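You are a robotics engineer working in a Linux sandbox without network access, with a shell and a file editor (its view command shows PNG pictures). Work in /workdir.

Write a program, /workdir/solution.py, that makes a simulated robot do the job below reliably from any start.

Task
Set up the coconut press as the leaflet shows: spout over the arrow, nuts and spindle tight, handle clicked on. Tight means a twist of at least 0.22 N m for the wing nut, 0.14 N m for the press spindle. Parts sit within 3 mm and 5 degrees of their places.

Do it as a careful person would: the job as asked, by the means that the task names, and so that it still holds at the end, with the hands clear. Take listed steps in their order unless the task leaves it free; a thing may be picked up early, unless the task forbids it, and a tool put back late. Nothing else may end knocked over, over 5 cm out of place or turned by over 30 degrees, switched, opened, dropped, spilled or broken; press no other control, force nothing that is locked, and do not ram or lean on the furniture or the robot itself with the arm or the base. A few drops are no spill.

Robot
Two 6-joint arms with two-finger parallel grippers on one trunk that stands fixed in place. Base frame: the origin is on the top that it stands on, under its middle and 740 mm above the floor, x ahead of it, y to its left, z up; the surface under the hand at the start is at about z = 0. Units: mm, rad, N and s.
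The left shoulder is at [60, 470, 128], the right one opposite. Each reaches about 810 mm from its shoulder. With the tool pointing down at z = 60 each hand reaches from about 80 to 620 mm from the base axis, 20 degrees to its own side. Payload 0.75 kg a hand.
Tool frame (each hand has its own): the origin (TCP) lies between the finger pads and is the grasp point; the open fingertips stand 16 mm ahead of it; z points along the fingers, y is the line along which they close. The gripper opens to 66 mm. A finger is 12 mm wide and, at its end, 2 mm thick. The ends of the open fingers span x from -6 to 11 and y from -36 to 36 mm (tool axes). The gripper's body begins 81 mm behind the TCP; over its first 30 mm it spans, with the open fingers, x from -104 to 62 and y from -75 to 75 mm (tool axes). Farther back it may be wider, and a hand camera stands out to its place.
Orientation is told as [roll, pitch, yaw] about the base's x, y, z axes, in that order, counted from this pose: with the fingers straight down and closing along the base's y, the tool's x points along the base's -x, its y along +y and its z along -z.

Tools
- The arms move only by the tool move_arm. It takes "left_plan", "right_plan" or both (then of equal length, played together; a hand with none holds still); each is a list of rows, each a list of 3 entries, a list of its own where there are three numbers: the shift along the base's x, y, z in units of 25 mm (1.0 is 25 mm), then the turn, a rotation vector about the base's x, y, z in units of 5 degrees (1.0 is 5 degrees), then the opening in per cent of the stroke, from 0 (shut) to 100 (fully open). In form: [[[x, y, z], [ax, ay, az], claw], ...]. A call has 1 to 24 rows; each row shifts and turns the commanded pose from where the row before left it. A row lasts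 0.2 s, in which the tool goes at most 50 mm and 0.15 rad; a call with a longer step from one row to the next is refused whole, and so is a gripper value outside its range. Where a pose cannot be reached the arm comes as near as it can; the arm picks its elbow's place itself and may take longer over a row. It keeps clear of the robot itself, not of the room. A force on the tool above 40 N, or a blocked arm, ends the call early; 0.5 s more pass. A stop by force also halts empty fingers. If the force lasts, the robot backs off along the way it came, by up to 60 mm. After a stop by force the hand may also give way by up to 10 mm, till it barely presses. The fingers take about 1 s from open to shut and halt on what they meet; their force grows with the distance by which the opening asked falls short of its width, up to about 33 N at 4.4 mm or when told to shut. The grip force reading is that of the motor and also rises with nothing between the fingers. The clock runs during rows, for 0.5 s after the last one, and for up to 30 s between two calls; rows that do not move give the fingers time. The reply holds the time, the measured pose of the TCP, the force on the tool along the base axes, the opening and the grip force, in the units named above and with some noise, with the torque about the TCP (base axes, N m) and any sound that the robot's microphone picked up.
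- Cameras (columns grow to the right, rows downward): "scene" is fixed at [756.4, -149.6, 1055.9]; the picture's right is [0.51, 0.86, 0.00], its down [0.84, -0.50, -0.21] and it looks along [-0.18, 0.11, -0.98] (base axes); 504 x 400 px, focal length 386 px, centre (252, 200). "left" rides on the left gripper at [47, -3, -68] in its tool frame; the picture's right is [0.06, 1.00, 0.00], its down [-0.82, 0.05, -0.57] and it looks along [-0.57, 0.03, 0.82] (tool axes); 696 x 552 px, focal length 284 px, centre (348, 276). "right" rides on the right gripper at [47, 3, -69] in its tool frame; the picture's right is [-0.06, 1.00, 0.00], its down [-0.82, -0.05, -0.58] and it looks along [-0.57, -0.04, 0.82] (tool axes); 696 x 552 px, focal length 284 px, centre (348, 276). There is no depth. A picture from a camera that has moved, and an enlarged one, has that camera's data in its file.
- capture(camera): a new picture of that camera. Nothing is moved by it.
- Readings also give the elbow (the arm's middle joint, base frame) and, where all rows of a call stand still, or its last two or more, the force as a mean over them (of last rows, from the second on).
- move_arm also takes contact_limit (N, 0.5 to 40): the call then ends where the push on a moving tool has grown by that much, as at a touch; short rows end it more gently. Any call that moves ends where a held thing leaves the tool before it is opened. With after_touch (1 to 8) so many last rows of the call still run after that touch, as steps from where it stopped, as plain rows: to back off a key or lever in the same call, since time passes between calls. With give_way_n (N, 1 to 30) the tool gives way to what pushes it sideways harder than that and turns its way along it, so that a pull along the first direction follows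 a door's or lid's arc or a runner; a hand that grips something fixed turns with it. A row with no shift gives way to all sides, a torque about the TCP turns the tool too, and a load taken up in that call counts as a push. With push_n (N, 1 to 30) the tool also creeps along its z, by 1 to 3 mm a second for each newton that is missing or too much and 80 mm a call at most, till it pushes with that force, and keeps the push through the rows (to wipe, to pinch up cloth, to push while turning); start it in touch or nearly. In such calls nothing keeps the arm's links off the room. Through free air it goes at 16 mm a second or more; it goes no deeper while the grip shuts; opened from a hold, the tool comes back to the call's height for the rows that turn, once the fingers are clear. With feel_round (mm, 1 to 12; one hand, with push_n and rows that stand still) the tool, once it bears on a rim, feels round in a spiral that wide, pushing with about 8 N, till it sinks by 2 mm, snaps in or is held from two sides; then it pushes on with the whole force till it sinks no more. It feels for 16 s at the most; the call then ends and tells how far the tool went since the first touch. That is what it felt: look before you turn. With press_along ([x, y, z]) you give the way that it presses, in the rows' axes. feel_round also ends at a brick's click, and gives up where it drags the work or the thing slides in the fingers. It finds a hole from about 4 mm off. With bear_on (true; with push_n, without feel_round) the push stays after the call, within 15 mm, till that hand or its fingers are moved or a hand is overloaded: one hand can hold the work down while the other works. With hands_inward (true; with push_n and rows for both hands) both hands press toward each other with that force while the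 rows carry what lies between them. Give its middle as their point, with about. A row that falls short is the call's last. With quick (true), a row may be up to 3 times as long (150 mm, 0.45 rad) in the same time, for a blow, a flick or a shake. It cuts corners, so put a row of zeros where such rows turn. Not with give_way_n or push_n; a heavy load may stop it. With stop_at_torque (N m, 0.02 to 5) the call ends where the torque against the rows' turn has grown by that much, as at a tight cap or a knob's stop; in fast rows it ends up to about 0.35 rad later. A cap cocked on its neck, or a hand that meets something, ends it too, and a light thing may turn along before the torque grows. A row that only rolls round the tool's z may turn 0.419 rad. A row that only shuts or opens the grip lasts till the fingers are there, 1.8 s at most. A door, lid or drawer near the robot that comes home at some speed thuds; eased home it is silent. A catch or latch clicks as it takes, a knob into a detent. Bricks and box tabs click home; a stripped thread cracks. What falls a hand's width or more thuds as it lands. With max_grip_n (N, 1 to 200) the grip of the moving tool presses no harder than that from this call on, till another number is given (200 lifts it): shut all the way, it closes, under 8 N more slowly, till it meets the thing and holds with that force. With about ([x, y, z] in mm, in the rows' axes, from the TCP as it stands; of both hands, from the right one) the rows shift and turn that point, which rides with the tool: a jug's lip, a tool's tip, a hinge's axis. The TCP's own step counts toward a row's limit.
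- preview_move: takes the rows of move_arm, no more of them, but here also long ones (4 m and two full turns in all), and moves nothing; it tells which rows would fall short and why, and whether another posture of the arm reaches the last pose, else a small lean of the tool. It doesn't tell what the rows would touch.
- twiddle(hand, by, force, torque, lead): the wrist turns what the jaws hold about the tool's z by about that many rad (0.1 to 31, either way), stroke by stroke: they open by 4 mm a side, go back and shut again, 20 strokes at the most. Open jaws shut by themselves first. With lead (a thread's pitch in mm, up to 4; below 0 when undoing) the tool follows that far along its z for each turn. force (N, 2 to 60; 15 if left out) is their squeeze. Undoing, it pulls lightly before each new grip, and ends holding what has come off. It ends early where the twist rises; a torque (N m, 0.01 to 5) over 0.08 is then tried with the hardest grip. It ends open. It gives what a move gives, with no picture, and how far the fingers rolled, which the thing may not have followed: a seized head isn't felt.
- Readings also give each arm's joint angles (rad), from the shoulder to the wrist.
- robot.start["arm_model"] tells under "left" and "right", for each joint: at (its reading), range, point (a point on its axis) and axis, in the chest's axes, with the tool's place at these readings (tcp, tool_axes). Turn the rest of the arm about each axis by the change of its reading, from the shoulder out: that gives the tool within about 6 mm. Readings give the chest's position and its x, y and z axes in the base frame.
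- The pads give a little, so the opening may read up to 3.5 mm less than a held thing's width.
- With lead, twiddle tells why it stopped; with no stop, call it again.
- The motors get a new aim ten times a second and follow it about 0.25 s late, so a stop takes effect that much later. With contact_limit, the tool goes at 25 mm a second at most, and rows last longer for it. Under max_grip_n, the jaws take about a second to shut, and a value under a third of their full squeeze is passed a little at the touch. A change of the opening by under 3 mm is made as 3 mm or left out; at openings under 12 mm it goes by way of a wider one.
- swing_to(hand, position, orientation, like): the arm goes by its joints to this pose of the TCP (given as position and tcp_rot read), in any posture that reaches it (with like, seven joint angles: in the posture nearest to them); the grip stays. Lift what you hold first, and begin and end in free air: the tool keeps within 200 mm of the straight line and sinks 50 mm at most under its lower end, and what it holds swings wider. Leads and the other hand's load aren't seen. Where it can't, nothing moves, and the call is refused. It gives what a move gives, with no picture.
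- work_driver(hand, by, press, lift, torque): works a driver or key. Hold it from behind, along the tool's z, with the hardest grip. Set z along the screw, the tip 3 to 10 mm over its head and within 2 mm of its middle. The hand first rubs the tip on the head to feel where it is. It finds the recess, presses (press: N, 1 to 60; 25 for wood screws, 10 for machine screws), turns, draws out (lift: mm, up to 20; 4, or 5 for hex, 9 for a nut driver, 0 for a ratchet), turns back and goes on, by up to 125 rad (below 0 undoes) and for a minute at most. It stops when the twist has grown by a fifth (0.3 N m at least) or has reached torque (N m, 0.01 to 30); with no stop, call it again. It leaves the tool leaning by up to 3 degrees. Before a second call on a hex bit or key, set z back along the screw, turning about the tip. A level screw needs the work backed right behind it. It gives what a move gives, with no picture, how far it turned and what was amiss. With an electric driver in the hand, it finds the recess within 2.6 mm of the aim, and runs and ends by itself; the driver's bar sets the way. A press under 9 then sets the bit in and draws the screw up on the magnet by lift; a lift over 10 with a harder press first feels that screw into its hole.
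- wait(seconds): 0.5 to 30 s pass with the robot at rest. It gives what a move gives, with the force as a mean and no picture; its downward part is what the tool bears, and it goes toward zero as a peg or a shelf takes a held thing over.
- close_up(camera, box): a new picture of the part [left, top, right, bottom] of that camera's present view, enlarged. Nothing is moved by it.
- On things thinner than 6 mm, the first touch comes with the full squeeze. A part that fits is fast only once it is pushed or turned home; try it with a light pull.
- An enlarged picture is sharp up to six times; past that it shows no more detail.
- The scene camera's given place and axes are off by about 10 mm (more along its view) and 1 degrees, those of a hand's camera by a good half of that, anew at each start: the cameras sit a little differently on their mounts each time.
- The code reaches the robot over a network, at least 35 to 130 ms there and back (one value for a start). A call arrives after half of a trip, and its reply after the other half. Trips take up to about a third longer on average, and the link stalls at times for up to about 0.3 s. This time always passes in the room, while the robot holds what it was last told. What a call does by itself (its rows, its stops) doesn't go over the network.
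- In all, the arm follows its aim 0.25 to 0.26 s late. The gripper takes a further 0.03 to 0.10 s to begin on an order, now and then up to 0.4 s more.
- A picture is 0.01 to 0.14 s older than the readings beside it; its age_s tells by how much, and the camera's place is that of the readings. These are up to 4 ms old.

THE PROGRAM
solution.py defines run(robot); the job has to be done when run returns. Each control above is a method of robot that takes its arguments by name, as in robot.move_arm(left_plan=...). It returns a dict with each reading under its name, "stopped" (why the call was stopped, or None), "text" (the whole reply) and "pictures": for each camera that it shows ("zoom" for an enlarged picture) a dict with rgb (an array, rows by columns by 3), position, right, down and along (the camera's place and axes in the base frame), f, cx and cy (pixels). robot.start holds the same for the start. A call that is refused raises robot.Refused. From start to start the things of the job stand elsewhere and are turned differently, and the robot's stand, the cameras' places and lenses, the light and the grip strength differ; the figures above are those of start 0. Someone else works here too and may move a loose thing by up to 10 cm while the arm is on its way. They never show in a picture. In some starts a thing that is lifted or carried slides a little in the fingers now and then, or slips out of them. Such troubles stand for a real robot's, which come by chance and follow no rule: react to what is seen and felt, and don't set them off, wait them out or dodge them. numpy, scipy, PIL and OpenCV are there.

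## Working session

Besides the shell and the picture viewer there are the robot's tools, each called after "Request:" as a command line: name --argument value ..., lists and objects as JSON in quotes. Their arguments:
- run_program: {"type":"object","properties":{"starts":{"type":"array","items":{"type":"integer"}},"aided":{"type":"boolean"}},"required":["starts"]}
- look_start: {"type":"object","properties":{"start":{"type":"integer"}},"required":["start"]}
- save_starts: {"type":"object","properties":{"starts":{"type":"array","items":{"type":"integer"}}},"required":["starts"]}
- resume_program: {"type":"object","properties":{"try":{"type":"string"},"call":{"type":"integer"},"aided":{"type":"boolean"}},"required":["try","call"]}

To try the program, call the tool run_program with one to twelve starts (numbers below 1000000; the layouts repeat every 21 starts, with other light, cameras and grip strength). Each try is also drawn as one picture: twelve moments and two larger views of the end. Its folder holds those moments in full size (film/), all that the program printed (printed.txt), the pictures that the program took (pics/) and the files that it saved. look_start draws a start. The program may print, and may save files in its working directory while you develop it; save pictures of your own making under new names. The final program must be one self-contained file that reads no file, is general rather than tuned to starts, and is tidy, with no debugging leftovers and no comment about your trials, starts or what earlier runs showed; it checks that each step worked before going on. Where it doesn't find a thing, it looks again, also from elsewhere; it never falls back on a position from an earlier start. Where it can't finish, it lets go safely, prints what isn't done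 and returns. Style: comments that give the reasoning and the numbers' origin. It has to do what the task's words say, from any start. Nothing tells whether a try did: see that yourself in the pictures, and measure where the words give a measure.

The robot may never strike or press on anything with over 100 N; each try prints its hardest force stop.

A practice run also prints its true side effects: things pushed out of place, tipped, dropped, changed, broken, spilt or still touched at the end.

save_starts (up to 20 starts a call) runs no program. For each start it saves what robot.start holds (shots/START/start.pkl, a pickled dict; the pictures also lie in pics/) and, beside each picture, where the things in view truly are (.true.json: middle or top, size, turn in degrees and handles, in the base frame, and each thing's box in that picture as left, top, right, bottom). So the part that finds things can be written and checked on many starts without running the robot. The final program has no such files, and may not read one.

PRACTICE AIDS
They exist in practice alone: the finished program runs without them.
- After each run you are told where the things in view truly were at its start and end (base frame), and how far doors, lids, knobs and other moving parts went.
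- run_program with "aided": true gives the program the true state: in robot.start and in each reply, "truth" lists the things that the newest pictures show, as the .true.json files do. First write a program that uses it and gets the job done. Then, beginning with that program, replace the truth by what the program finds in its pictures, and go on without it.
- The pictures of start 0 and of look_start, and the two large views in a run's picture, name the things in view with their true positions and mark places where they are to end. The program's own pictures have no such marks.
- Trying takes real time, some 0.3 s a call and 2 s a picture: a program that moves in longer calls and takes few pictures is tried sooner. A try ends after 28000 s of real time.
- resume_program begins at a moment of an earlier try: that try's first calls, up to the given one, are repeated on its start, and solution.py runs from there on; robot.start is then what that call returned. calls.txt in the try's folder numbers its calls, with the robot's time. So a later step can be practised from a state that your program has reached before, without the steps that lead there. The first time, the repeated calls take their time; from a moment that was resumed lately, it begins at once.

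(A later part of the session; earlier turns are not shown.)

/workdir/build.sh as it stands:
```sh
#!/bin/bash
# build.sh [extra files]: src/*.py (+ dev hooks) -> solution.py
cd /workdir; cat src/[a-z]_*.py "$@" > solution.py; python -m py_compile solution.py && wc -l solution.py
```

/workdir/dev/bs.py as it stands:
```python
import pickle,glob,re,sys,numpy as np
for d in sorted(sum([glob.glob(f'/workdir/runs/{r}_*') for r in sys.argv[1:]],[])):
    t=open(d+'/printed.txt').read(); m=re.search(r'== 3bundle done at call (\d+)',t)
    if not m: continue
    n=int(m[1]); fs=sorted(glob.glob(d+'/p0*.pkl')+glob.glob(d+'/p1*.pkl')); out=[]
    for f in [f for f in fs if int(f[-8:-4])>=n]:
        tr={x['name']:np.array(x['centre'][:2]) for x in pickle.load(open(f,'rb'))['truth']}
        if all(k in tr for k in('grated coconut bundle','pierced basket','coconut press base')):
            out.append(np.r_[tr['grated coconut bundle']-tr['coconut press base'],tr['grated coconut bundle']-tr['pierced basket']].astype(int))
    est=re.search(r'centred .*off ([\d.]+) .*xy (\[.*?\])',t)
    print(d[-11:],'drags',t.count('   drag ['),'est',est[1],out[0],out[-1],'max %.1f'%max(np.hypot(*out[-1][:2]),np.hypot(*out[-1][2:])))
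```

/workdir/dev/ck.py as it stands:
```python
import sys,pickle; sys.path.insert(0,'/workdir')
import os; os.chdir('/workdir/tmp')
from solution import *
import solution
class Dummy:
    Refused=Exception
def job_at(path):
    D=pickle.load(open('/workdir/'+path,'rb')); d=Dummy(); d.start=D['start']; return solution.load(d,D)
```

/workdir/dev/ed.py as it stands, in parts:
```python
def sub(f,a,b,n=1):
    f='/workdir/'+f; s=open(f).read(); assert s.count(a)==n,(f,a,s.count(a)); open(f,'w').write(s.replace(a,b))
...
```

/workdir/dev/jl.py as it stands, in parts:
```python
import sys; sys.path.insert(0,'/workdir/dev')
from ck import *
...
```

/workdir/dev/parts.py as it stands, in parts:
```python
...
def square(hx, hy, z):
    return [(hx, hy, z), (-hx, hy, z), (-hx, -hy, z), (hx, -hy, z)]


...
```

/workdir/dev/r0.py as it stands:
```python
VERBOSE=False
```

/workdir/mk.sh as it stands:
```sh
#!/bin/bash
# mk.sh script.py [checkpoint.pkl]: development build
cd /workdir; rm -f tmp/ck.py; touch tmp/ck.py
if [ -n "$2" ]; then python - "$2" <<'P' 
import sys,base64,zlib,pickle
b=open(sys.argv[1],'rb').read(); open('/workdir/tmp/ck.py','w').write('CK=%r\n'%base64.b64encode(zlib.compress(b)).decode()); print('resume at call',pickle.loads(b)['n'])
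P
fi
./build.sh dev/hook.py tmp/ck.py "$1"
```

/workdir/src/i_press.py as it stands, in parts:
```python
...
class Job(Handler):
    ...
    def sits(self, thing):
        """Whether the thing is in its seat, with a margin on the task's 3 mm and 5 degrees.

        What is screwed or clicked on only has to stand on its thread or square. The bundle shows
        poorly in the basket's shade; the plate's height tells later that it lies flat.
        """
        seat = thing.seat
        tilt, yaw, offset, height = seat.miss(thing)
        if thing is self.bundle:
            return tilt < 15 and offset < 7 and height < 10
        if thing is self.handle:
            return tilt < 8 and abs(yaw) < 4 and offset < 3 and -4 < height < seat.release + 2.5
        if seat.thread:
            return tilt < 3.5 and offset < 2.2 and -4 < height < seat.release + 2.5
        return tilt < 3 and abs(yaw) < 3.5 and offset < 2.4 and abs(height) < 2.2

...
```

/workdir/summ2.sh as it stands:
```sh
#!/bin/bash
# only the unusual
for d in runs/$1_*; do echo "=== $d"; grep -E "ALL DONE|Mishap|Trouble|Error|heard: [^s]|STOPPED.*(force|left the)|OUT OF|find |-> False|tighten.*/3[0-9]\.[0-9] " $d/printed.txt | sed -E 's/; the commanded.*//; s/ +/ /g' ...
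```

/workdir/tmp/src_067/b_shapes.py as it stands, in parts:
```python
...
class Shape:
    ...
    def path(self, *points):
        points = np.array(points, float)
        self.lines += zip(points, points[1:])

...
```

```bash
cd /workdir && cat > tmp/e.py <<'E'
import sys; sys.path.insert(0,'/workdir/dev')
from ed import *
sub('src/i_press.py','''        What is screwed or clicked on only has to stand on its thread or square. The bundle shows
        poorly in the basket's shade; the plate's height tells later that it lies flat.
''','''        What is screwed or clicked on only has to stand on its thread or square, and the bundle to be
        in the basket: it is centred afterwards, and the plate's height tells that it lies flat.
''')
sub('src/i_press.py',"tilt < 15 and offset < 7 and height < 10","tilt < 15 and offset < 15 and height < 10")
E
python tmp/e.py; cat src/a_geometry.py src/e_arm.py
```

```text
"""Sets up the coconut press: pan, basket, bundle, plate, beam, wing nuts, spindle, handle.

Every part is found by fitting its known edges to the pictures. One Kalman filter holds the
parts' poses together with the errors of the cameras and of the arms' readings, so each look
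also calibrates the robot. Lengths are in mm; angles are in rad unless a name says deg.
"""
import functools
import itertools

import cv2
import numpy as np
from numpy.linalg import norm
from scipy.spatial import ConvexHull, KDTree
from scipy.spatial.transform import Rotation

DEG = np.pi / 180
UP = np.array([0., 0., 1.])


class Trouble(Exception):
    """A step did not work; the text says how."""


# ---------------------------------------------------------------- geometry

def unit(v):
    v = np.asarray(v, float)
    return v / np.maximum(norm(v, axis=-1, keepdims=True), 1e-12)


def frame(R=None, p=(0, 0, 0)):
    T = np.eye(4)
    if R is not None:
        T[:3, :3] = R
    T[:3, 3] = p
    return T


def shift(x=0., y=0., z=0.):
    return frame(None, (x, y, z))


def spin(axis, angle):
    """A turn about the x, y or z axis (0, 1, 2)."""
    i, j = (axis + 1) % 3, (axis + 2) % 3
    T = np.eye(4)
    T[i, i] = T[j, j] = np.cos(angle)
    T[j, i] = np.sin(angle)
    T[i, j] = -T[j, i]
    return T


def inv(T):
    return frame(T[:3, :3].T, -T[:3, :3].T @ T[:3, 3])


def apply(T, P):
    return np.asarray(P, float) @ T[:3, :3].T + T[:3, 3]


def motion(x):
    """The frame for six numbers: a rotation vector, then a shift."""
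    return frame(Rotation.from_rotvec(np.array(x[:3], float)).as_matrix(), x[3:])


def numbers(T):
    """The inverse of motion."""
    return np.r_[Rotation.from_matrix(T[:3, :3]).as_rotvec(), T[:3, 3]]


def between(A, B, part):
    return A @ motion(part * numbers(inv(A) @ B))


def adjoint(T):
    """Carries a small motion from the frame T into the frame that T is given in."""
    A = np.zeros((6, 6))
    A[:3, :3] = A[3:, 3:] = T[:3, :3]
    A[3:, :3] = np.cross(T[:3, 3], T[:3, :3].T).T
    return A


def yaw_of(T):
    return np.arctan2(T[1, 0] - T[0, 1], T[0, 0] + T[1, 1])


def tilt_of(T):
    return np.arccos(np.clip(T[2, 2], -1, 1))


def wrap(angle, period=2 * np.pi):
    return (angle + period / 2) % period - period / 2


def spread(tilt_deg, yaw_deg, level, height):
    """A pose's covariance from its standard deviations."""
    return np.diag(np.square([tilt_deg * DEG, tilt_deg * DEG, yaw_deg * DEG, level, level, height]))


def in_axes(T, covariance):
    """A covariance that is given in the room's axes, in those of the pose T."""
    A = adjoint(frame(T[:3, :3].T))
    return A @ covariance @ A.T


# ---------------------------------------------------------------- the arms

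OPEN, SHUT = 65.9, .3  # as the gap reads; the thinnest wall, the pan's, reads 0.9
# How far each joint's aim has to lead before friction lets it move; from sweeps in small steps.
FRICTION = np.array([6.5, 14., 5., 3., 3., 7.]) * 1e-3
# How far the aims lie from the readings under the arm's own weight; posture and load change that by up to 0.035.
SAG = np.array([0., -18., -11., 0., -2., 0.]) * 1e-3
# The joints' stiffness in N mm per rad; from how far the tool gives under a known push.
STIFFNESS = np.array([45., 265., 227., 10., 37., 10.]) * 1e3
# What the joint offsets don't explain of the tool's true pose; it changes along the way.
STRAY = spread(.2, .2, .7, .7)


def reading(reply, side):
    axes = Rotation.from_euler('xyz', reply[side + '_tcp_rot']).as_matrix() @ np.diag([-1., 1., -1.])
    return frame(axes, reply[side + '_position'])


class Camera(Body):
    def __init__(self, known, name, parent, place, covariance, picture):
        super().__init__(known, parent, place, covariance)
        self.name, self.nominal, self.wide = name, place, picture


class Arm:
    """Moves the true tool, as the filter knows it, against friction and sag."""

    def __init__(self, robot, side, known):
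        self.robot, self.side, start = robot, side, robot.start
        self.stand = Body(known, None, np.eye(4), spread(.25, .25, 5., 4.))
        self.links = Linkage(known, self.stand, start['arm_model'][side], np.array(start['chest position']))
        self.tool = Body(known, self.links, np.eye(4), STRAY)
        picture = Picture(start['pictures'][side])
        self.camera = Camera(known, side, self.tool, inv(reading(start, side)) @ picture.read,
                             spread(.4, .4, 4., 6.), picture)
        self.held, self.width, self.opening = None, 0., OPEN  # a thing, its width in the grip, the gap that frees it
        self.claw, self.sounds = 100., ''
        self.drags = [.1]  # the twist that the wrist's friction alone gives, as read in free strokes
        self.take_reply(start)
        self.sag, self.aim = SAG, self.links.q + SAG

    def take_pose(self, T):
        step = numbers(inv(self.links.tool(self.links.q)) @ T)
        self.links.q = self.links.angles(T)
        way = norm(step[3:]) + 200 * norm(step[:3])
        if way > .5:
            keep = np.exp(-way / 250)
            self.tool.place = motion(keep * numbers(self.tool.place))
            # The second term is the step of the joints' encoders.
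            self.tool.loosen((1 - keep ** 2) * STRAY + spread(.04, .04, .25, .25), keep)

    def take_reply(self, reply):
        self.take_pose(reading(reply, self.side))
        self.gap = reply[self.side + '_finger_gap']
        self.twist = -np.array(reply[self.side + '_torque']) @ self.links.tool(self.links.q)[:3, 2]
        self.stopped = reply.get('stopped') or ('out of reach' in reply.get('text', '') and 'out of reach')
        self.sounds += str(reply.get('heard', ''))

    def pose(self):
        return self.tool.pose()

    def angles(self, T):
        """The readings at which the true tool stands at T."""
        return self.links.angles(inv(self.stand.pose()) @ T @ inv(self.tool.place)) - self.links.offsets

    def pose_at(self, q):
        return self.stand.pose() @ self.links.tool(q + self.links.offsets) @ self.tool.place

    def carrying(self, T):
        """The tool's pose that brings the held thing to T."""
        return T @ inv(self.held.place)

    def slack(self, q):
        """The least that any joint has left, in rad: to its limit, a straight elbow or wrist, or the trunk."""
        (low, high), (upper, fore, _) = self.links.limits.T, self.links.lengths
        ahead = np.cos(q[0]) * (upper * np.sin(q[1]) + fore * np.sin(q[1] + q[2]))
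        above = upper * np.cos(q[1]) + fore * np.cos(q[1] + q[2])
        # The trunk lies behind and below the shoulders, and the robot won't let a wrist come near it.
        trunk = (np.hypot(max(ahead, 0), max(above, 0)) - 90) / fore
        return min((q - low).min(), (high - q).min(), q[2] - .2, q[4] - .25, trunk)

    def raised(self, T, z):
        """The pose T lifted to at least the height z, and drawn toward the shoulder till it is in reach."""
        T = shift(z=max(z - T[2, 3], 0)) @ T
        wrist = apply(T, (0, 0, -self.links.lengths[2])) - apply(self.stand.pose(), self.links.shoulder)
        over = norm(wrist[:2]) - np.sqrt(max((self.links.lengths[:2].sum() - 10) ** 2 - wrist[2] ** 2, 0))
        return shift(*-unit(wrist[:2]) * max(over, 0)) @ T

    def rows(self, aims):
        rows = []
        for aim in aims:
            A, B = self.links.tool(self.aim), self.links.tool(aim)
            turn = A[:3, :3] @ numbers(inv(A) @ B)[:3]
            rows.append([((B - A)[:3, 3] / 25).tolist(), (turn / (5 * DEG)).tolist(), self.claw])
            self.aim = aim
        return rows

    def dense(self, aims, pace):
        """The aims with more between them, so that no row is longer than pace mm or 0.14 rad."""
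        dense = []
        for a, b in zip([self.aim, *aims], aims):
            n = 1
            while True:
                path = np.linspace(a, b, n + 1)
                tools = [self.links.tool(q) for q in path]
                steps = np.array([numbers(inv(A) @ B) for A, B in zip(tools, tools[1:])])
                over = max(norm(steps[:, 3:], axis=1).max() / pace, norm(steps[:, :3], axis=1).max() / .14)
                if over <= 1:
                    break
                n = max(n + 1, int(n * over))
            dense += list(path[1:])
        return dense

    def play(self, aims, pace=30., **options):
        return self.send(self.dense(aims, pace), **options)

    def send(self, aims, **options):
        """Sends a row for each aim. True if all of them ran."""
        for k in range(0, len(aims), 24):
            self.take_reply(self.robot.move_arm(**{self.side + '_plan': self.rows(aims[k:k + 24])}, **options))
            if self.stopped or 'push_n' in options:
                self.anchor()
            if self.stopped:
                return False
        return True

    def lead(self, path):
        """The aims that make the joints follow a path of readings."""
        path = np.array(path)
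        rate = np.diff(path, axis=0, prepend=[self.links.q]) * len(path)
        return path + self.sag + FRICTION * np.clip(rate / .002, -1, 1)

    def give(self, force):
        """How far the aims have to lie beyond the readings for the tool to press with this force."""
        return self.links.twists().T @ np.r_[np.cross(self.pose()[:3, 3], force), force] / STIFFNESS

    def follow(self, path, pace=30., free=True):
        """Goes through a path of readings. In free air the miss at the end mends the sag."""
        aims = self.lead(path)
        if not self.play(aims, pace):
            raise Trouble(f'the {self.side} arm was {self.stopped}')
        if free:
            driven = np.abs(aims[-1] - path[-1] - self.sag) > .9 * FRICTION
            mended = self.sag + driven * np.clip(.7 * (path[-1] - self.links.q), -.02, .02)
            self.sag = np.clip(mended, SAG - .05, SAG + .05)  # any more would be a touch, not sag

    def straight(self, goal, start=None):
        """The readings along a straight line; the last joint never takes the short way through its stop."""
        start = self.pose() if start is None else start
        step, roll = numbers(inv(start) @ goal), self.angles(goal)[5] - self.angles(start)[5]
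        n = 1 + int(max(norm(step[3:]) / 15, norm(step[:3]) / .1))
        return [self.angles(between(start, goal @ spin(2, -roll), part) @ spin(2, part * roll))
                for part in np.arange(1, n + 1) / n]

    def line(self, goal, pace=15., free=True):
        self.follow(self.straight(goal), pace, free)

    def settle(self, goal, body=None, within=(1., 1.5, 1., 2.), tries=8):
        """Brings the tool, or a body that it holds, to the goal. within: tilt, yaw (deg), level, height (mm).

        A joint that moves lands about 0.002 rad off, so each step moves only those joints that
        gain more than that; for the last millimetre these are mostly the wrist's.
        """
        body, scale = body or self.tool, np.sqrt(np.diag(spread(*within)))
        for attempt in range(tries + 1):
            at = body.pose()
            miss = np.r_[at[:3, :3] @ numbers(inv(at) @ goal)[:3], (goal - at)[:3, 3]] / scale
            worst = max(norm(miss[:2]), abs(miss[2]), norm(miss[3:5]), abs(miss[5]))
            if worst <= 1 or attempt == tries:
                return worst <= 1
            J = adjoint(shift(*-at[:3, 3])) @ self.links.twists() / scale[:, None]
            steps = []
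            for choice in range(1, 64):
                moving = (choice >> np.arange(6)) % 2
                step = np.linalg.lstsq(J * moving, miss, rcond=None)[0] * moving
                steps.append((norm(J @ step - miss) ** 2 + norm(J * moving * .002) ** 2, step))
            step = min(steps, key=lambda s: s[0])[1]
            self.follow([self.links.q + step / max(np.abs(step).max() / .15, 1)])

    def anchor(self):
        """Aims at where the arm stands. Rows only add to the aim, so it drifts, and a stop leaves it unknown."""
        self.sag, self.aim = SAG, self.links.q + SAG  # the mended sag holds that drift
        T = self.links.tool(self.aim)
        orientation = Rotation.from_matrix(T[:3, :3] @ np.diag([-1., 1., -1.])).as_euler('xyz')
        try:
            reply = self.robot.swing_to(hand=self.side, position=T[:3, 3].tolist(), orientation=orientation.tolist())
            self.take_reply(reply | {'stopped': self.stopped})
        except self.robot.Refused:
            self.aim = self.links.q.copy()  # what the robot says it aims at after a stop

    def press(self, force, rows, **options):
        """Has the robot press down for so many rows."""
        self.send([self.aim] * rows, push_n=force, press_along=[0, 0, -1], **options)

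    def drag(self, T, way):
        """Comes down to touch at T and moves on by way. With the aim 4 mm too low, it presses with about 3 N."""
        self.line(shift(z=16) @ T, 8.)
        for z in (16, 5, 1.5):
            self.settle(shift(z=z) @ T, within=(2., 3., 2., 1.))
        start, lead = self.pose(), (T[2, 3] - 4 - self.pose()[2, 3]) * UP
        for _ in range(16):
            self.line(shift(*lead) @ start, 3., free=False)
            miss = (way + (start - self.pose())[:3, 3]) * (1, 1, 0)
            if miss @ unit(way) < .4:
                break
            lead += .6 * miss + .5 * unit(way)
        self.relax()

    def rolled(self, angle, step=.4):
        """The aims that turn the last joint alone, by step for each row."""
        return list(self.aim + np.outer(np.linspace(0, angle, 2 + int(abs(angle) / step))[1:], np.eye(6)[5]))

    def roll(self, angle, step=.4, **options):
        return self.send(self.rolled(angle, step), **options)

    def relax(self):
        """Takes the load off the tool, so that it doesn't spring when the fingers open."""
        self.play([self.links.q + self.sag])

    def grip(self, gap, then=(), **options):
        """Opens or shuts the fingers, and then goes through these aims."""
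        self.claw = float(np.clip(100 * gap / OPEN, 0, 100))
        self.send([self.aim, *then], **options)

    def solids(self, q=None, gap=None):
        """The fingers, the hand and the two links with their poses."""
        q = self.links.q if q is None else q
        frames = [self.stand.pose() @ F for F in self.links.frames(q + self.links.offsets)]
        fingers, T = finger_shape(round(self.gap if gap is None else gap, 1)), frames[-1] @ self.tool.place
        return [(fingers, T), (HAND, T), (LINK, frames[1]), (LINK, frames[2])]


def pointing(yaw, lean=0.):
    """A tool pose at the origin: fingers down and turned by yaw, their tips leaning ahead by lean.

    The lean is about the line along which they close, so the pads stay upright; the hand's
    camera is on the low side.
    """
    return spin(2, yaw) @ spin(1, np.pi - lean)
```

```bash
cd /workdir && python -c "print([(s,s%21) for s in (1001,1002,1003,1004,1005,1006,1008,1009,1010,1011,1012,1013)])"; ./mk.sh dev/r0.py
```

```text
[(1001, 14), (1002, 15), (1003, 16), (1004, 17), (1005, 18), (1006, 19), (1008, 0), (1009, 1), (1010, 2), (1011, 3), (1012, 4), (1013, 5)]
2347 solution.py
```

Request:
run_program --starts '[1001,1002,1003,1004,1005,1006,1008,1009,1010,1011,1012,1013]' --aided true

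```text
start 1001: the program ran to its end; ended at 1193 s after 834 calls; force stops 0; side effects: none; picture: runs/070_start1001/film.png
truly, at the start (base frame, mm): coconut press base middle [519.0, 77.0, 80.0], turned 87.0 degrees; drip pan middle [604.0, -168.0, 23.0], turned 100.0 degrees; pierced basket middle [405.0, -316.0, 45.0], turned -85.0 degrees; grated coconut bundle middle [499.0, -329.0, 38.0], turned -122.0 degrees; pressing plate middle [631.0, -348.0, 28.0], turned -93.0 degrees; cross beam middle [628.0, 312.0, 41.0], turned 88.0 degrees; wing nut middle [545.0, 250.0, 40.0], turned 88.0 degrees; wing nut middle [548.0, 325.0, 40.0], turned 88.0 degrees; press spindle middle [470.0, 397.0, 49.0], turned 88.0 degrees; red press handle middle [447.0, 288.0, 37.0], turned 88.0 degrees; coconut press leaflet middle [188.0, 48.0, 133.0], turned 96.0 degrees; press parts board middle [533.0, -270.0, 5.0], turned 92.0 degrees
truly, at the end (base frame, mm): coconut press base middle [363.0, 21.0, 80.0], turned 97.0 degrees; drip pan middle [378.0, 23.0, 31.0], turned 99.0 degrees; pierced basket middle [363.0, 21.0, 57.0], turned 28.0 degrees; pressing plate middle [363.0, 22.0, 95.0], turned -69.0 degrees; cross beam middle [363.0, 21.0, 145.0], turned 97.0 degrees; wing nut middle [372.0, -51.0, 162.0], turned 6.0 degrees; wing nut middle [354.0, 92.0, 162.0], turned 22.0 degrees; press spindle middle [363.0, 21.0, 158.0], turned 67.0 degrees; red press handle middle [363.0, 21.0, 196.0], turned 158.0 degrees; press parts rack middle [528.0, 335.0, 15.0], turned 88.0 degrees; press parts board middle [533.0, -270.0, 5.0], turned 92.0 degrees

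start 1002: the program ran to its end; ended at 374 s after 126 calls; force stops 0; side effects: none; picture: runs/070_start1002/film.png
truly, at the start (base frame, mm): coconut press base middle [512.0, 75.0, 80.0], turned 96.0 degrees; drip pan middle [624.0, -151.0, 23.0], turned -112.0 degrees; pierced basket middle [407.0, -312.0, 45.0], turned 96.0 degrees; grated coconut bundle middle [466.0, -178.0, 38.0], turned 87.0 degrees; pressing plate middle [608.0, -352.0, 28.0], turned -33.0 degrees; cross beam middle [644.0, 323.0, 41.0], turned 93.0 degrees; wing nut middle [567.0, 254.0, 40.0], turned 93.0 degrees; wing nut middle [564.0, 329.0, 40.0], turned 93.0 degrees; press spindle middle [481.0, 395.0, 49.0], turned 93.0 degrees; red press handle middle [466.0, 285.0, 37.0], turned 93.0 degrees; coconut press leaflet middle [208.0, 50.0, 133.0], turned 90.0 degrees; press parts board middle [548.0, -242.0, 5.0], turned 87.0 degrees
truly, at the end (base frame, mm): coconut press base middle [381.0, 36.0, 80.0], turned 87.0 degrees; drip pan middle [624.0, -151.0, 23.0], turned -112.0 degrees; pierced basket middle [407.0, -312.0, 45.0], turned 96.0 degrees; grated coconut bundle middle [466.0, -178.0, 38.0], turned 87.0 degrees; pressing plate middle [608.0, -352.0, 28.0], turned -33.0 degrees; cross beam middle [644.0, 323.0, 41.0], turned 93.0 degrees; wing nut middle [567.0, 254.0, 40.0], turned 93.0 degrees; wing nut middle [564.0, 329.0, 40.0], turned 93.0 degrees; press spindle middle [481.0, 395.0, 49.0], turned 93.0 degrees; red press handle middle [466.0, 285.0, 37.0], turned 93.0 degrees; press parts rack middle [543.0, 338.0, 15.0], turned 93.0 degrees; press parts board middle [548.0, -242.0, 5.0], turned 87.0 degrees

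start 1003: the program ran to its end; ended at 1216 s after 869 calls; force stops 0; side effects: none; picture: runs/070_start1003/film.png
truly, at the start (base frame, mm): coconut press base middle [519.0, 87.0, 80.0], turned 90.0 degrees; drip pan middle [657.0, -183.0, 23.0], turned 36.0 degrees; pierced basket middle [418.0, -281.0, 45.0], turned -60.0 degrees; grated coconut bundle middle [461.0, -188.0, 38.0], turned 87.0 degrees; pressing plate middle [567.0, -336.0, 28.0], turned -113.0 degrees; cross beam middle [652.0, 322.0, 41.0], turned 91.0 degrees; wing nut middle [573.0, 256.0, 40.0], turned 91.0 degrees; wing nut middle [572.0, 331.0, 40.0], turned 91.0 degrees; press spindle middle [491.0, 400.0, 49.0], turned 91.0 degrees; red press handle middle [473.0, 290.0, 37.0], turned 91.0 degrees; coconut press leaflet middle [196.0, 58.0, 133.0], turned 88.0 degrees; press parts rack middle [552.0, 341.0, 15.0], turned 91.0 degrees; press parts board middle [542.0, -253.0, 5.0], turned 87.0 degrees
truly, at the end (base frame, mm): coconut press base middle [365.0, 26.0, 80.0], turned 88.0 degrees; drip pan middle [379.0, 26.0, 31.0], turned 89.0 degrees; pierced basket middle [365.0, 26.0, 57.0], turned 6.0 degrees; grated coconut bundle middle [365.0, 25.0, 50.0], turned 144.0 degrees; pressing plate middle [365.0, 26.0, 95.0], turned -159.0 degrees; cross beam middle [365.0, 27.0, 145.0], turned 88.0 degrees; wing nut middle [367.0, 98.0, 162.0], turned 27.0 degrees; wing nut middle [363.0, -46.0, 162.0], turned 13.0 degrees; press spindle middle [365.0, 27.0, 158.0], turned -2.0 degrees; red press handle middle [365.0, 27.0, 196.0], turned 89.0 degrees; press parts rack middle [552.0, 341.0, 15.0], turned 91.0 degrees; press parts board middle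 [542.0, -253.0, 5.0], turned 87.0 degrees

start 1004: the program ran to its end; ended at 1303 s after 908 calls; force stops 0; side effects: none; picture: runs/070_start1004/film.png
truly, at the start (base frame, mm): coconut press base middle [513.0, 69.0, 80.0], turned 95.0 degrees; drip pan middle [662.0, -174.0, 23.0], turned 104.0 degrees; pierced basket middle [420.0, -343.0, 45.0], turned 87.0 degrees; grated coconut bundle middle [510.0, -338.0, 38.0], turned -42.0 degrees; pressing plate middle [619.0, -348.0, 28.0], turned 43.0 degrees; cross beam middle [658.0, 334.0, 41.0], turned 91.0 degrees; wing nut middle [578.0, 268.0, 40.0], turned 91.0 degrees; wing nut middle [577.0, 343.0, 40.0], turned 91.0 degrees; press spindle middle [497.0, 412.0, 49.0], turned 91.0 degrees; red press handle middle [478.0, 302.0, 37.0], turned 91.0 degrees; coconut press leaflet middle [202.0, 80.0, 133.0], turned 91.0 degrees; press parts rack middle [557.0, 353.0, 15.0], turned 91.0 degrees; press parts board middle [543.0, -245.0, 5.0], turned 88.0 degrees
truly, at the end (base frame, mm): coconut press base middle [370.0, 33.0, 80.0], turned 91.0 degrees; drip pan middle [384.0, 33.0, 31.0], turned 91.0 degrees; pierced basket middle [370.0, 34.0, 57.0], turned -166.0 degrees; pressing plate middle [370.0, 34.0, 95.0], turned -2.0 degrees; cross beam middle [370.0, 34.0, 145.0], turned 91.0 degrees; wing nut middle [372.0, -39.0, 162.0], turned 7.0 degrees; wing nut middle [369.0, 105.0, 162.0], turned 19.0 degrees; press spindle middle [370.0, 34.0, 158.0], turned 31.0 degrees; red press handle middle [370.0, 34.0, 196.0], turned 121.0 degrees; press parts rack middle [557.0, 353.0, 15.0], turned 91.0 degrees; press parts board middle [543.0, -245.0, 5.0], turned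 88.0 degrees

start 1005: the program ran to its end; ended at 1241 s after 815 calls; force stops 0; side effects: none; picture: runs/070_start1005/film.png
truly, at the start (base frame, mm): coconut press base middle [509.0, 55.0, 80.0], turned 85.0 degrees; drip pan middle [549.0, -157.0, 23.0], turned -18.0 degrees; pierced basket middle [469.0, -301.0, 45.0], turned -16.0 degrees; grated coconut bundle middle [347.0, -306.0, 28.0], turned -167.0 degrees; pressing plate middle [562.0, -339.0, 28.0], turned 96.0 degrees; cross beam middle [642.0, 287.0, 41.0], turned 89.0 degrees; wing nut middle [560.0, 223.0, 40.0], turned 89.0 degrees; wing nut middle [562.0, 298.0, 40.0], turned 89.0 degrees; press spindle middle [483.0, 370.0, 49.0], turned 89.0 degrees; red press handle middle [461.0, 260.0, 37.0], turned 89.0 degrees
truly, at the end (base frame, mm): coconut press base middle [362.0, 26.0, 80.0], turned 89.0 degrees; drip pan middle [376.0, 26.0, 31.0], turned 89.0 degrees; pierced basket middle [362.0, 25.0, 57.0], turned 31.0 degrees; pressing plate middle [362.0, 25.0, 95.0], turned 139.0 degrees; cross beam middle [362.0, 26.0, 145.0], turned 89.0 degrees; wing nut middle [363.0, 98.0, 162.0], turned 31.0 degrees; wing nut middle [361.0, -46.0, 162.0], turned 3.0 degrees; press spindle middle [362.0, 26.0, 158.0], turned 19.0 degrees; red press handle middle [362.0, 26.0, 196.0], turned 108.0 degrees; press parts rack middle [541.0, 309.0, 15.0], turned 89.0 degrees; press parts board middle [530.0, -235.0, 5.0], turned 90.0 degrees

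start 1006: the program ran to its end; ended at 1174 s after 780 calls; force stops 0; side effects: none; picture: runs/070_start1006/film.png
truly, at the start (base frame, mm): coconut press base middle [515.0, 67.0, 80.0], turned 96.0 degrees; drip pan middle [637.0, -161.0, 23.0], turned -153.0 degrees; pierced basket middle [382.0, -298.0, 45.0], turned -133.0 degrees; grated coconut bundle middle [517.0, -184.0, 38.0], turned -88.0 degrees; pressing plate middle [593.0, -318.0, 28.0], turned -104.0 degrees; cross beam middle [654.0, 304.0, 41.0], turned 88.0 degrees; wing nut middle [571.0, 242.0, 40.0], turned 88.0 degrees; wing nut middle [574.0, 317.0, 40.0], turned 88.0 degrees; press spindle middle [497.0, 390.0, 49.0], turned 88.0 degrees; red press handle middle [473.0, 281.0, 37.0], turned 88.0 degrees; coconut press leaflet middle [185.0, 39.0, 133.0], turned 95.0 degrees; press parts board middle [530.0, -235.0, 5.0], turned 90.0 degrees
truly, at the end (base frame, mm): coconut press base middle [358.0, 29.0, 80.0], turned 94.0 degrees; drip pan middle [372.0, 30.0, 31.0], turned 93.0 degrees; pierced basket middle [358.0, 29.0, 57.0], turned -119.0 degrees; pressing plate middle [358.0, 29.0, 95.0], turned -55.0 degrees; cross beam middle [359.0, 29.0, 145.0], turned 94.0 degrees; wing nut middle [353.0, 101.0, 162.0], turned 23.0 degrees; wing nut middle [363.0, -43.0, 162.0], turned 26.0 degrees; press spindle middle [359.0, 29.0, 158.0], turned 30.0 degrees; red press handle middle [359.0, 29.0, 196.0], turned 120.0 degrees; press parts rack middle [555.0, 328.0, 15.0], turned 88.0 degrees; press parts board middle [530.0, -235.0, 5.0], turned 90.0 degrees

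start 1008: the program ran to its end; ended at 1186 s after 800 calls; force stops 0; side effects: none; picture: runs/070_start1008/film.png
truly, at the start (base frame, mm): coconut press base middle [500.0, 50.0, 80.0], turned 90.0 degrees; drip pan middle [614.0, -185.0, 23.0], turned 90.0 degrees; pierced basket middle [363.0, -310.0, 40.0], turned 53.0 degrees; grated coconut bundle middle [635.0, -81.0, 28.0], turned 158.0 degrees; pressing plate middle [571.0, -330.0, 28.0], turned -142.0 degrees; cross beam middle [639.0, 299.0, 41.0], turned 84.0 degrees; wing nut middle [553.0, 243.0, 40.0], turned 84.0 degrees; wing nut middle [561.0, 318.0, 40.0], turned 84.0 degrees; press spindle middle [489.0, 396.0, 49.0], turned 84.0 degrees; red press handle middle [457.0, 289.0, 37.0], turned 84.0 degrees; coconut press leaflet middle [186.0, 49.0, 133.0], turned 89.0 degrees; press parts board middle [544.0, -240.0, 5.0], turned 90.0 degrees; press parts rack middle [542.0, 330.0, 15.0], turned 84.0 degrees
truly, at the end (base frame, mm): coconut press base middle [357.0, 23.0, 80.0], turned 88.0 degrees; drip pan middle [371.0, 22.0, 31.0], turned 88.0 degrees; pierced basket middle [357.0, 24.0, 57.0], turned 157.0 degrees; grated coconut bundle middle [356.0, 24.0, 50.0], turned 143.0 degrees; pressing plate middle [357.0, 24.0, 95.0], turned -86.0 degrees; cross beam middle [357.0, 23.0, 145.0], turned 88.0 degrees; wing nut middle [359.0, 95.0, 162.0], turned 14.0 degrees; wing nut middle [354.0, -49.0, 162.0], turned -4.0 degrees; press spindle middle [357.0, 23.0, 158.0], turned -3.0 degrees; red press handle middle [357.0, 23.0, 196.0], turned 87.0 degrees; press parts rack middle [542.0, 330.0, 15.0], turned 84.0 degrees; press parts board middle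 [544.0, -240.0, 5.0], turned 90.0 degrees

start 1009: the program ran to its end; ended at 1128 s after 783 calls; force stops 0; side effects: none; picture: runs/070_start1009/film.png
truly, at the start (base frame, mm): coconut press base middle [530.0, 59.0, 80.0], turned 88.0 degrees; drip pan middle [599.0, -180.0, 23.0], turned 90.0 degrees; pierced basket middle [399.0, -335.0, 45.0], turned -38.0 degrees; grated coconut bundle middle [646.0, -292.0, 38.0], turned 78.0 degrees; pressing plate middle [527.0, -306.0, 28.0], turned 15.0 degrees; cross beam middle [656.0, 329.0, 41.0], turned 92.0 degrees; wing nut middle [578.0, 262.0, 40.0], turned 92.0 degrees; wing nut middle [576.0, 336.0, 40.0], turned 92.0 degrees; press spindle middle [493.0, 404.0, 49.0], turned 92.0 degrees; red press handle middle [477.0, 293.0, 37.0], turned 92.0 degrees; coconut press leaflet middle [178.0, 41.0, 133.0], turned 88.0 degrees; press parts board middle [530.0, -235.0, 5.0], turned 90.0 degrees
truly, at the end (base frame, mm): coconut press base middle [348.0, 31.0, 80.0], turned 90.0 degrees; drip pan middle [363.0, 31.0, 31.0], turned 91.0 degrees; pierced basket middle [348.0, 30.0, 57.0], turned 75.0 degrees; grated coconut bundle middle [349.0, 31.0, 50.0], turned 121.0 degrees; pressing plate middle [348.0, 31.0, 95.0], turned -45.0 degrees; cross beam middle [348.0, 32.0, 145.0], turned 90.0 degrees; wing nut middle [348.0, 103.0, 162.0], turned 18.0 degrees; wing nut middle [348.0, -41.0, 162.0], turned 19.0 degrees; press spindle middle [348.0, 32.0, 158.0], turned 28.0 degrees; red press handle middle [348.0, 32.0, 196.0], turned 118.0 degrees; press parts rack middle [555.0, 346.0, 15.0], turned 92.0 degrees; press parts board middle [530.0, -235.0, 5.0], turned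 90.0 degrees

start 1010: the program ran to its end; ended at 1231 s after 808 calls; force stops 0; side effects: none; picture: runs/070_start1010/film.png
truly, at the start (base frame, mm): coconut press base middle [511.0, 13.0, 80.0], turned 89.0 degrees; drip pan middle [574.0, -207.0, 23.0], turned -103.0 degrees; pierced basket middle [416.0, -317.0, 45.0], turned 13.0 degrees; grated coconut bundle middle [552.0, -352.0, 38.0], turned 175.0 degrees; pressing plate middle [639.0, -368.0, 28.0], turned -70.0 degrees; cross beam middle [630.0, 260.0, 41.0], turned 87.0 degrees; wing nut middle [548.0, 199.0, 40.0], turned 87.0 degrees; wing nut middle [551.0, 274.0, 40.0], turned 87.0 degrees; press spindle middle [474.0, 347.0, 49.0], turned 87.0 degrees; red press handle middle [449.0, 238.0, 37.0], turned 87.0 degrees
truly, at the end (base frame, mm): coconut press base middle [344.0, 23.0, 80.0], turned 90.0 degrees; drip pan middle [358.0, 23.0, 31.0], turned 91.0 degrees; pierced basket middle [343.0, 24.0, 57.0], turned 76.0 degrees; grated coconut bundle middle [344.0, 23.0, 50.0], turned -140.0 degrees; pressing plate middle [343.0, 24.0, 95.0], turned -11.0 degrees; cross beam middle [343.0, 24.0, 145.0], turned 90.0 degrees; wing nut middle [343.0, 95.0, 162.0], turned 32.0 degrees; wing nut middle [344.0, -49.0, 162.0], turned 2.0 degrees; press spindle middle [343.0, 24.0, 158.0], turned 29.0 degrees; red press handle middle [343.0, 24.0, 196.0], turned 120.0 degrees; press parts rack middle [531.0, 285.0, 15.0], turned 87.0 degrees; press parts board middle [530.0, -285.0, 5.0], turned 90.0 degrees

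start 1011: the program ran to its end; ended at 1179 s after 787 calls; force stops 0; side effects: none; picture: runs/070_start1011/film.png
truly, at the start (base frame, mm): coconut press base middle [524.0, -23.0, 80.0], turned 100.0 degrees; drip pan middle [593.0, -272.0, 23.0], turned -27.0 degrees; pierced basket middle [394.0, -362.0, 45.0], turned 81.0 degrees; grated coconut bundle middle [412.0, -460.0, 38.0], turned 73.0 degrees; pressing plate middle [546.0, -423.0, 28.0], turned 4.0 degrees; cross beam middle [647.0, 223.0, 41.0], turned 92.0 degrees; wing nut middle [570.0, 155.0, 40.0], turned 92.0 degrees; wing nut middle [567.0, 230.0, 40.0], turned 92.0 degrees; press spindle middle [485.0, 297.0, 49.0], turned 92.0 degrees; red press handle middle [469.0, 186.0, 37.0], turned 92.0 degrees; coconut press leaflet middle [210.0, -19.0, 133.0], turned 88.0 degrees; press parts board middle [530.0, -335.0, 5.0], turned 90.0 degrees
truly, at the end (base frame, mm): coconut press base middle [379.0, -23.0, 80.0], turned 87.0 degrees; drip pan middle [394.0, -23.0, 31.0], turned 87.0 degrees; pierced basket middle [380.0, -22.0, 57.0], turned 124.0 degrees; pressing plate middle [380.0, -22.0, 95.0], turned 43.0 degrees; cross beam middle [379.0, -22.0, 145.0], turned 87.0 degrees; wing nut middle [376.0, -95.0, 162.0], turned 16.0 degrees; wing nut middle [383.0, 49.0, 162.0], turned 30.0 degrees; press spindle middle [379.0, -22.0, 158.0], turned -3.0 degrees; red press handle middle [379.0, -22.0, 196.0], turned 87.0 degrees; press parts board middle [530.0, -335.0, 5.0], turned 90.0 degrees; press parts rack middle [547.0, 239.0, 15.0], turned 92.0 degrees

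start 1012: the program ran to its end; ended at 1229 s after 836 calls; force stops 0; side effects: none; picture: runs/070_start1012/film.png
truly, at the start (base frame, mm): coconut press base middle [534.0, 72.0, 80.0], turned 87.0 degrees; drip pan middle [618.0, -213.0, 23.0], turned 85.0 degrees; pierced basket middle [444.0, -345.0, 45.0], turned 11.0 degrees; grated coconut bundle middle [464.0, -194.0, 38.0], turned 85.0 degrees; pressing plate middle [562.0, -313.0, 28.0], turned -23.0 degrees; cross beam middle [659.0, 327.0, 41.0], turned 88.0 degrees; wing nut middle [576.0, 265.0, 40.0], turned 88.0 degrees; wing nut middle [579.0, 340.0, 40.0], turned 88.0 degrees; press spindle middle [502.0, 413.0, 49.0], turned 88.0 degrees; red press handle middle [478.0, 304.0, 37.0], turned 88.0 degrees
truly, at the end (base frame, mm): coconut press base middle [360.0, 31.0, 80.0], turned 85.0 degrees; drip pan middle [375.0, 30.0, 31.0], turned 85.0 degrees; pierced basket middle [360.0, 31.0, 57.0], turned 112.0 degrees; grated coconut bundle middle [362.0, 31.0, 50.0], turned 137.0 degrees; pressing plate middle [360.0, 30.0, 95.0], turned 29.0 degrees; cross beam middle [360.0, 30.0, 145.0], turned 84.0 degrees; wing nut middle [353.0, -41.0, 162.0], turned 10.0 degrees; wing nut middle [367.0, 102.0, 162.0], turned 28.0 degrees; press spindle middle [360.0, 30.0, 158.0], turned 70.0 degrees; red press handle middle [360.0, 30.0, 196.0], turned 161.0 degrees; press parts rack middle [559.0, 351.0, 15.0], turned 88.0 degrees; press parts board middle [544.0, -262.0, 5.0], turned 85.0 degrees

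start 1013: the program ran to its end; ended at 1255 s after 848 calls; force stops 0; side effects: none; picture: runs/070_start1013/film.png
truly, at the start (base frame, mm): coconut press base middle [536.0, 78.0, 80.0], turned 95.0 degrees; drip pan middle [633.0, -144.0, 23.0], turned -174.0 degrees; pierced basket middle [407.0, -336.0, 45.0], turned -143.0 degrees; grated coconut bundle middle [445.0, -175.0, 38.0], turned 90.0 degrees; pressing plate middle [554.0, -341.0, 28.0], turned -13.0 degrees; cross beam middle [653.0, 341.0, 41.0], turned 97.0 degrees; wing nut middle [581.0, 267.0, 40.0], turned 97.0 degrees; wing nut middle [573.0, 342.0, 40.0], turned 97.0 degrees; press spindle middle [485.0, 402.0, 49.0], turned 97.0 degrees; red press handle middle [478.0, 290.0, 37.0], turned 97.0 degrees; coconut press leaflet middle [188.0, 51.0, 133.0], turned 87.0 degrees; press parts board middle [530.0, -235.0, 5.0], turned 90.0 degrees
truly, at the end (base frame, mm): coconut press base middle [360.0, 33.0, 80.0], turned 87.0 degrees; drip pan middle [375.0, 34.0, 31.0], turned 87.0 degrees; pierced basket middle [359.0, 34.0, 57.0], turned -37.0 degrees; grated coconut bundle middle [360.0, 35.0, 50.0], turned 148.0 degrees; pressing plate middle [360.0, 34.0, 95.0], turned 43.0 degrees; cross beam middle [361.0, 33.0, 145.0], turned 87.0 degrees; wing nut middle [363.0, 105.0, 162.0], turned 28.0 degrees; wing nut middle [356.0, -39.0, 162.0], turned 19.0 degrees; press spindle middle [361.0, 33.0, 158.0], turned 99.0 degrees; red press handle middle [361.0, 33.0, 196.0], turned 99.0 degrees; press parts rack middle [551.0, 349.0, 15.0], turned 97.0 degrees; press parts board middle [530.0, -235.0, 5.0], turned 90.0 degrees
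```

```bash
cd /workdir && ./summ2.sh 070; python dev/bs.py 070
```

```text
=== runs/070_start1001
ALL DONE
=== runs/070_start1002
Mishap: the pan is out of reach.
[86] find pan
Mishap: the pan is out of reach.
[97] find pan
Mishap: the pan is out of reach.
[108] find pan
Mishap: the pan is out of reach.
[118] find pan
Mishap: the pan is out of reach.
 raise Trouble(last)
<run_path>.Trouble: the pan is out of reach
=== runs/070_start1003
ALL DONE
=== runs/070_start1004
Mishap: the bundle is not where it was.
[169] find bundle
ALL DONE
=== runs/070_start1005
Mishap: the basket is not where it was.
[134] find basket
ALL DONE
=== runs/070_start1006
ALL DONE
=== runs/070_start1008
ALL DONE
=== runs/070_start1009
ALL DONE
=== runs/070_start1010
ALL DONE
=== runs/070_start1011
ALL DONE
=== runs/070_start1012
Mishap: the handle is not where it was.
[781] find handle
ALL DONE
=== runs/070_start1013
 [107] STOPPED stopped in row 16 (right hand): the held thing left the tool
Mishap: the right arm was stopped in row 16 (right hand): the held thing left the tool
[113] find pan
ALL DONE
0_start1001 drags 5 est 0.1 [0 0 0 0] [0 0 0 0] max 0.0
0_start1003 drags 1 est 0.5 [0 0 0 0] [ 0 -1  0 -1] max 1.0
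0_start1004 drags 5 est 0.3 [0 1 0 1] [0 1 0 0] max 1.0
0_start1005 drags 1 est 1.3 [ 2 -1  1  0] [ 2 -1  2  0] max 2.2
0_start1006 drags 1 est 0.7 [-1  0 -1  0] [-1  0 -1  0] max 1.0
0_start1008 drags 2 est 0.7 [0 1 0 0] [-1  1 -1  0] max 1.4
0_start1009 drags 1 est 0.2 [1 0 1 1] [1 0 1 1] max 1.4
0_start1010 drags 2 est 0.4 [ 1  0  1 -1] [ 0  0  1 -1] max 1.4
0_start1011 drags 2 est 1.0 [0 1 0 1] [ 0  1 -1  0] max 1.0
0_start1012 drags 5 est 1.0 [2 0 2 0] [2 0 2 0] max 2.0
0_start1013 drags 1 est 1.1 [-1  2  0  1] [0 2 1 1] max 2.0
```

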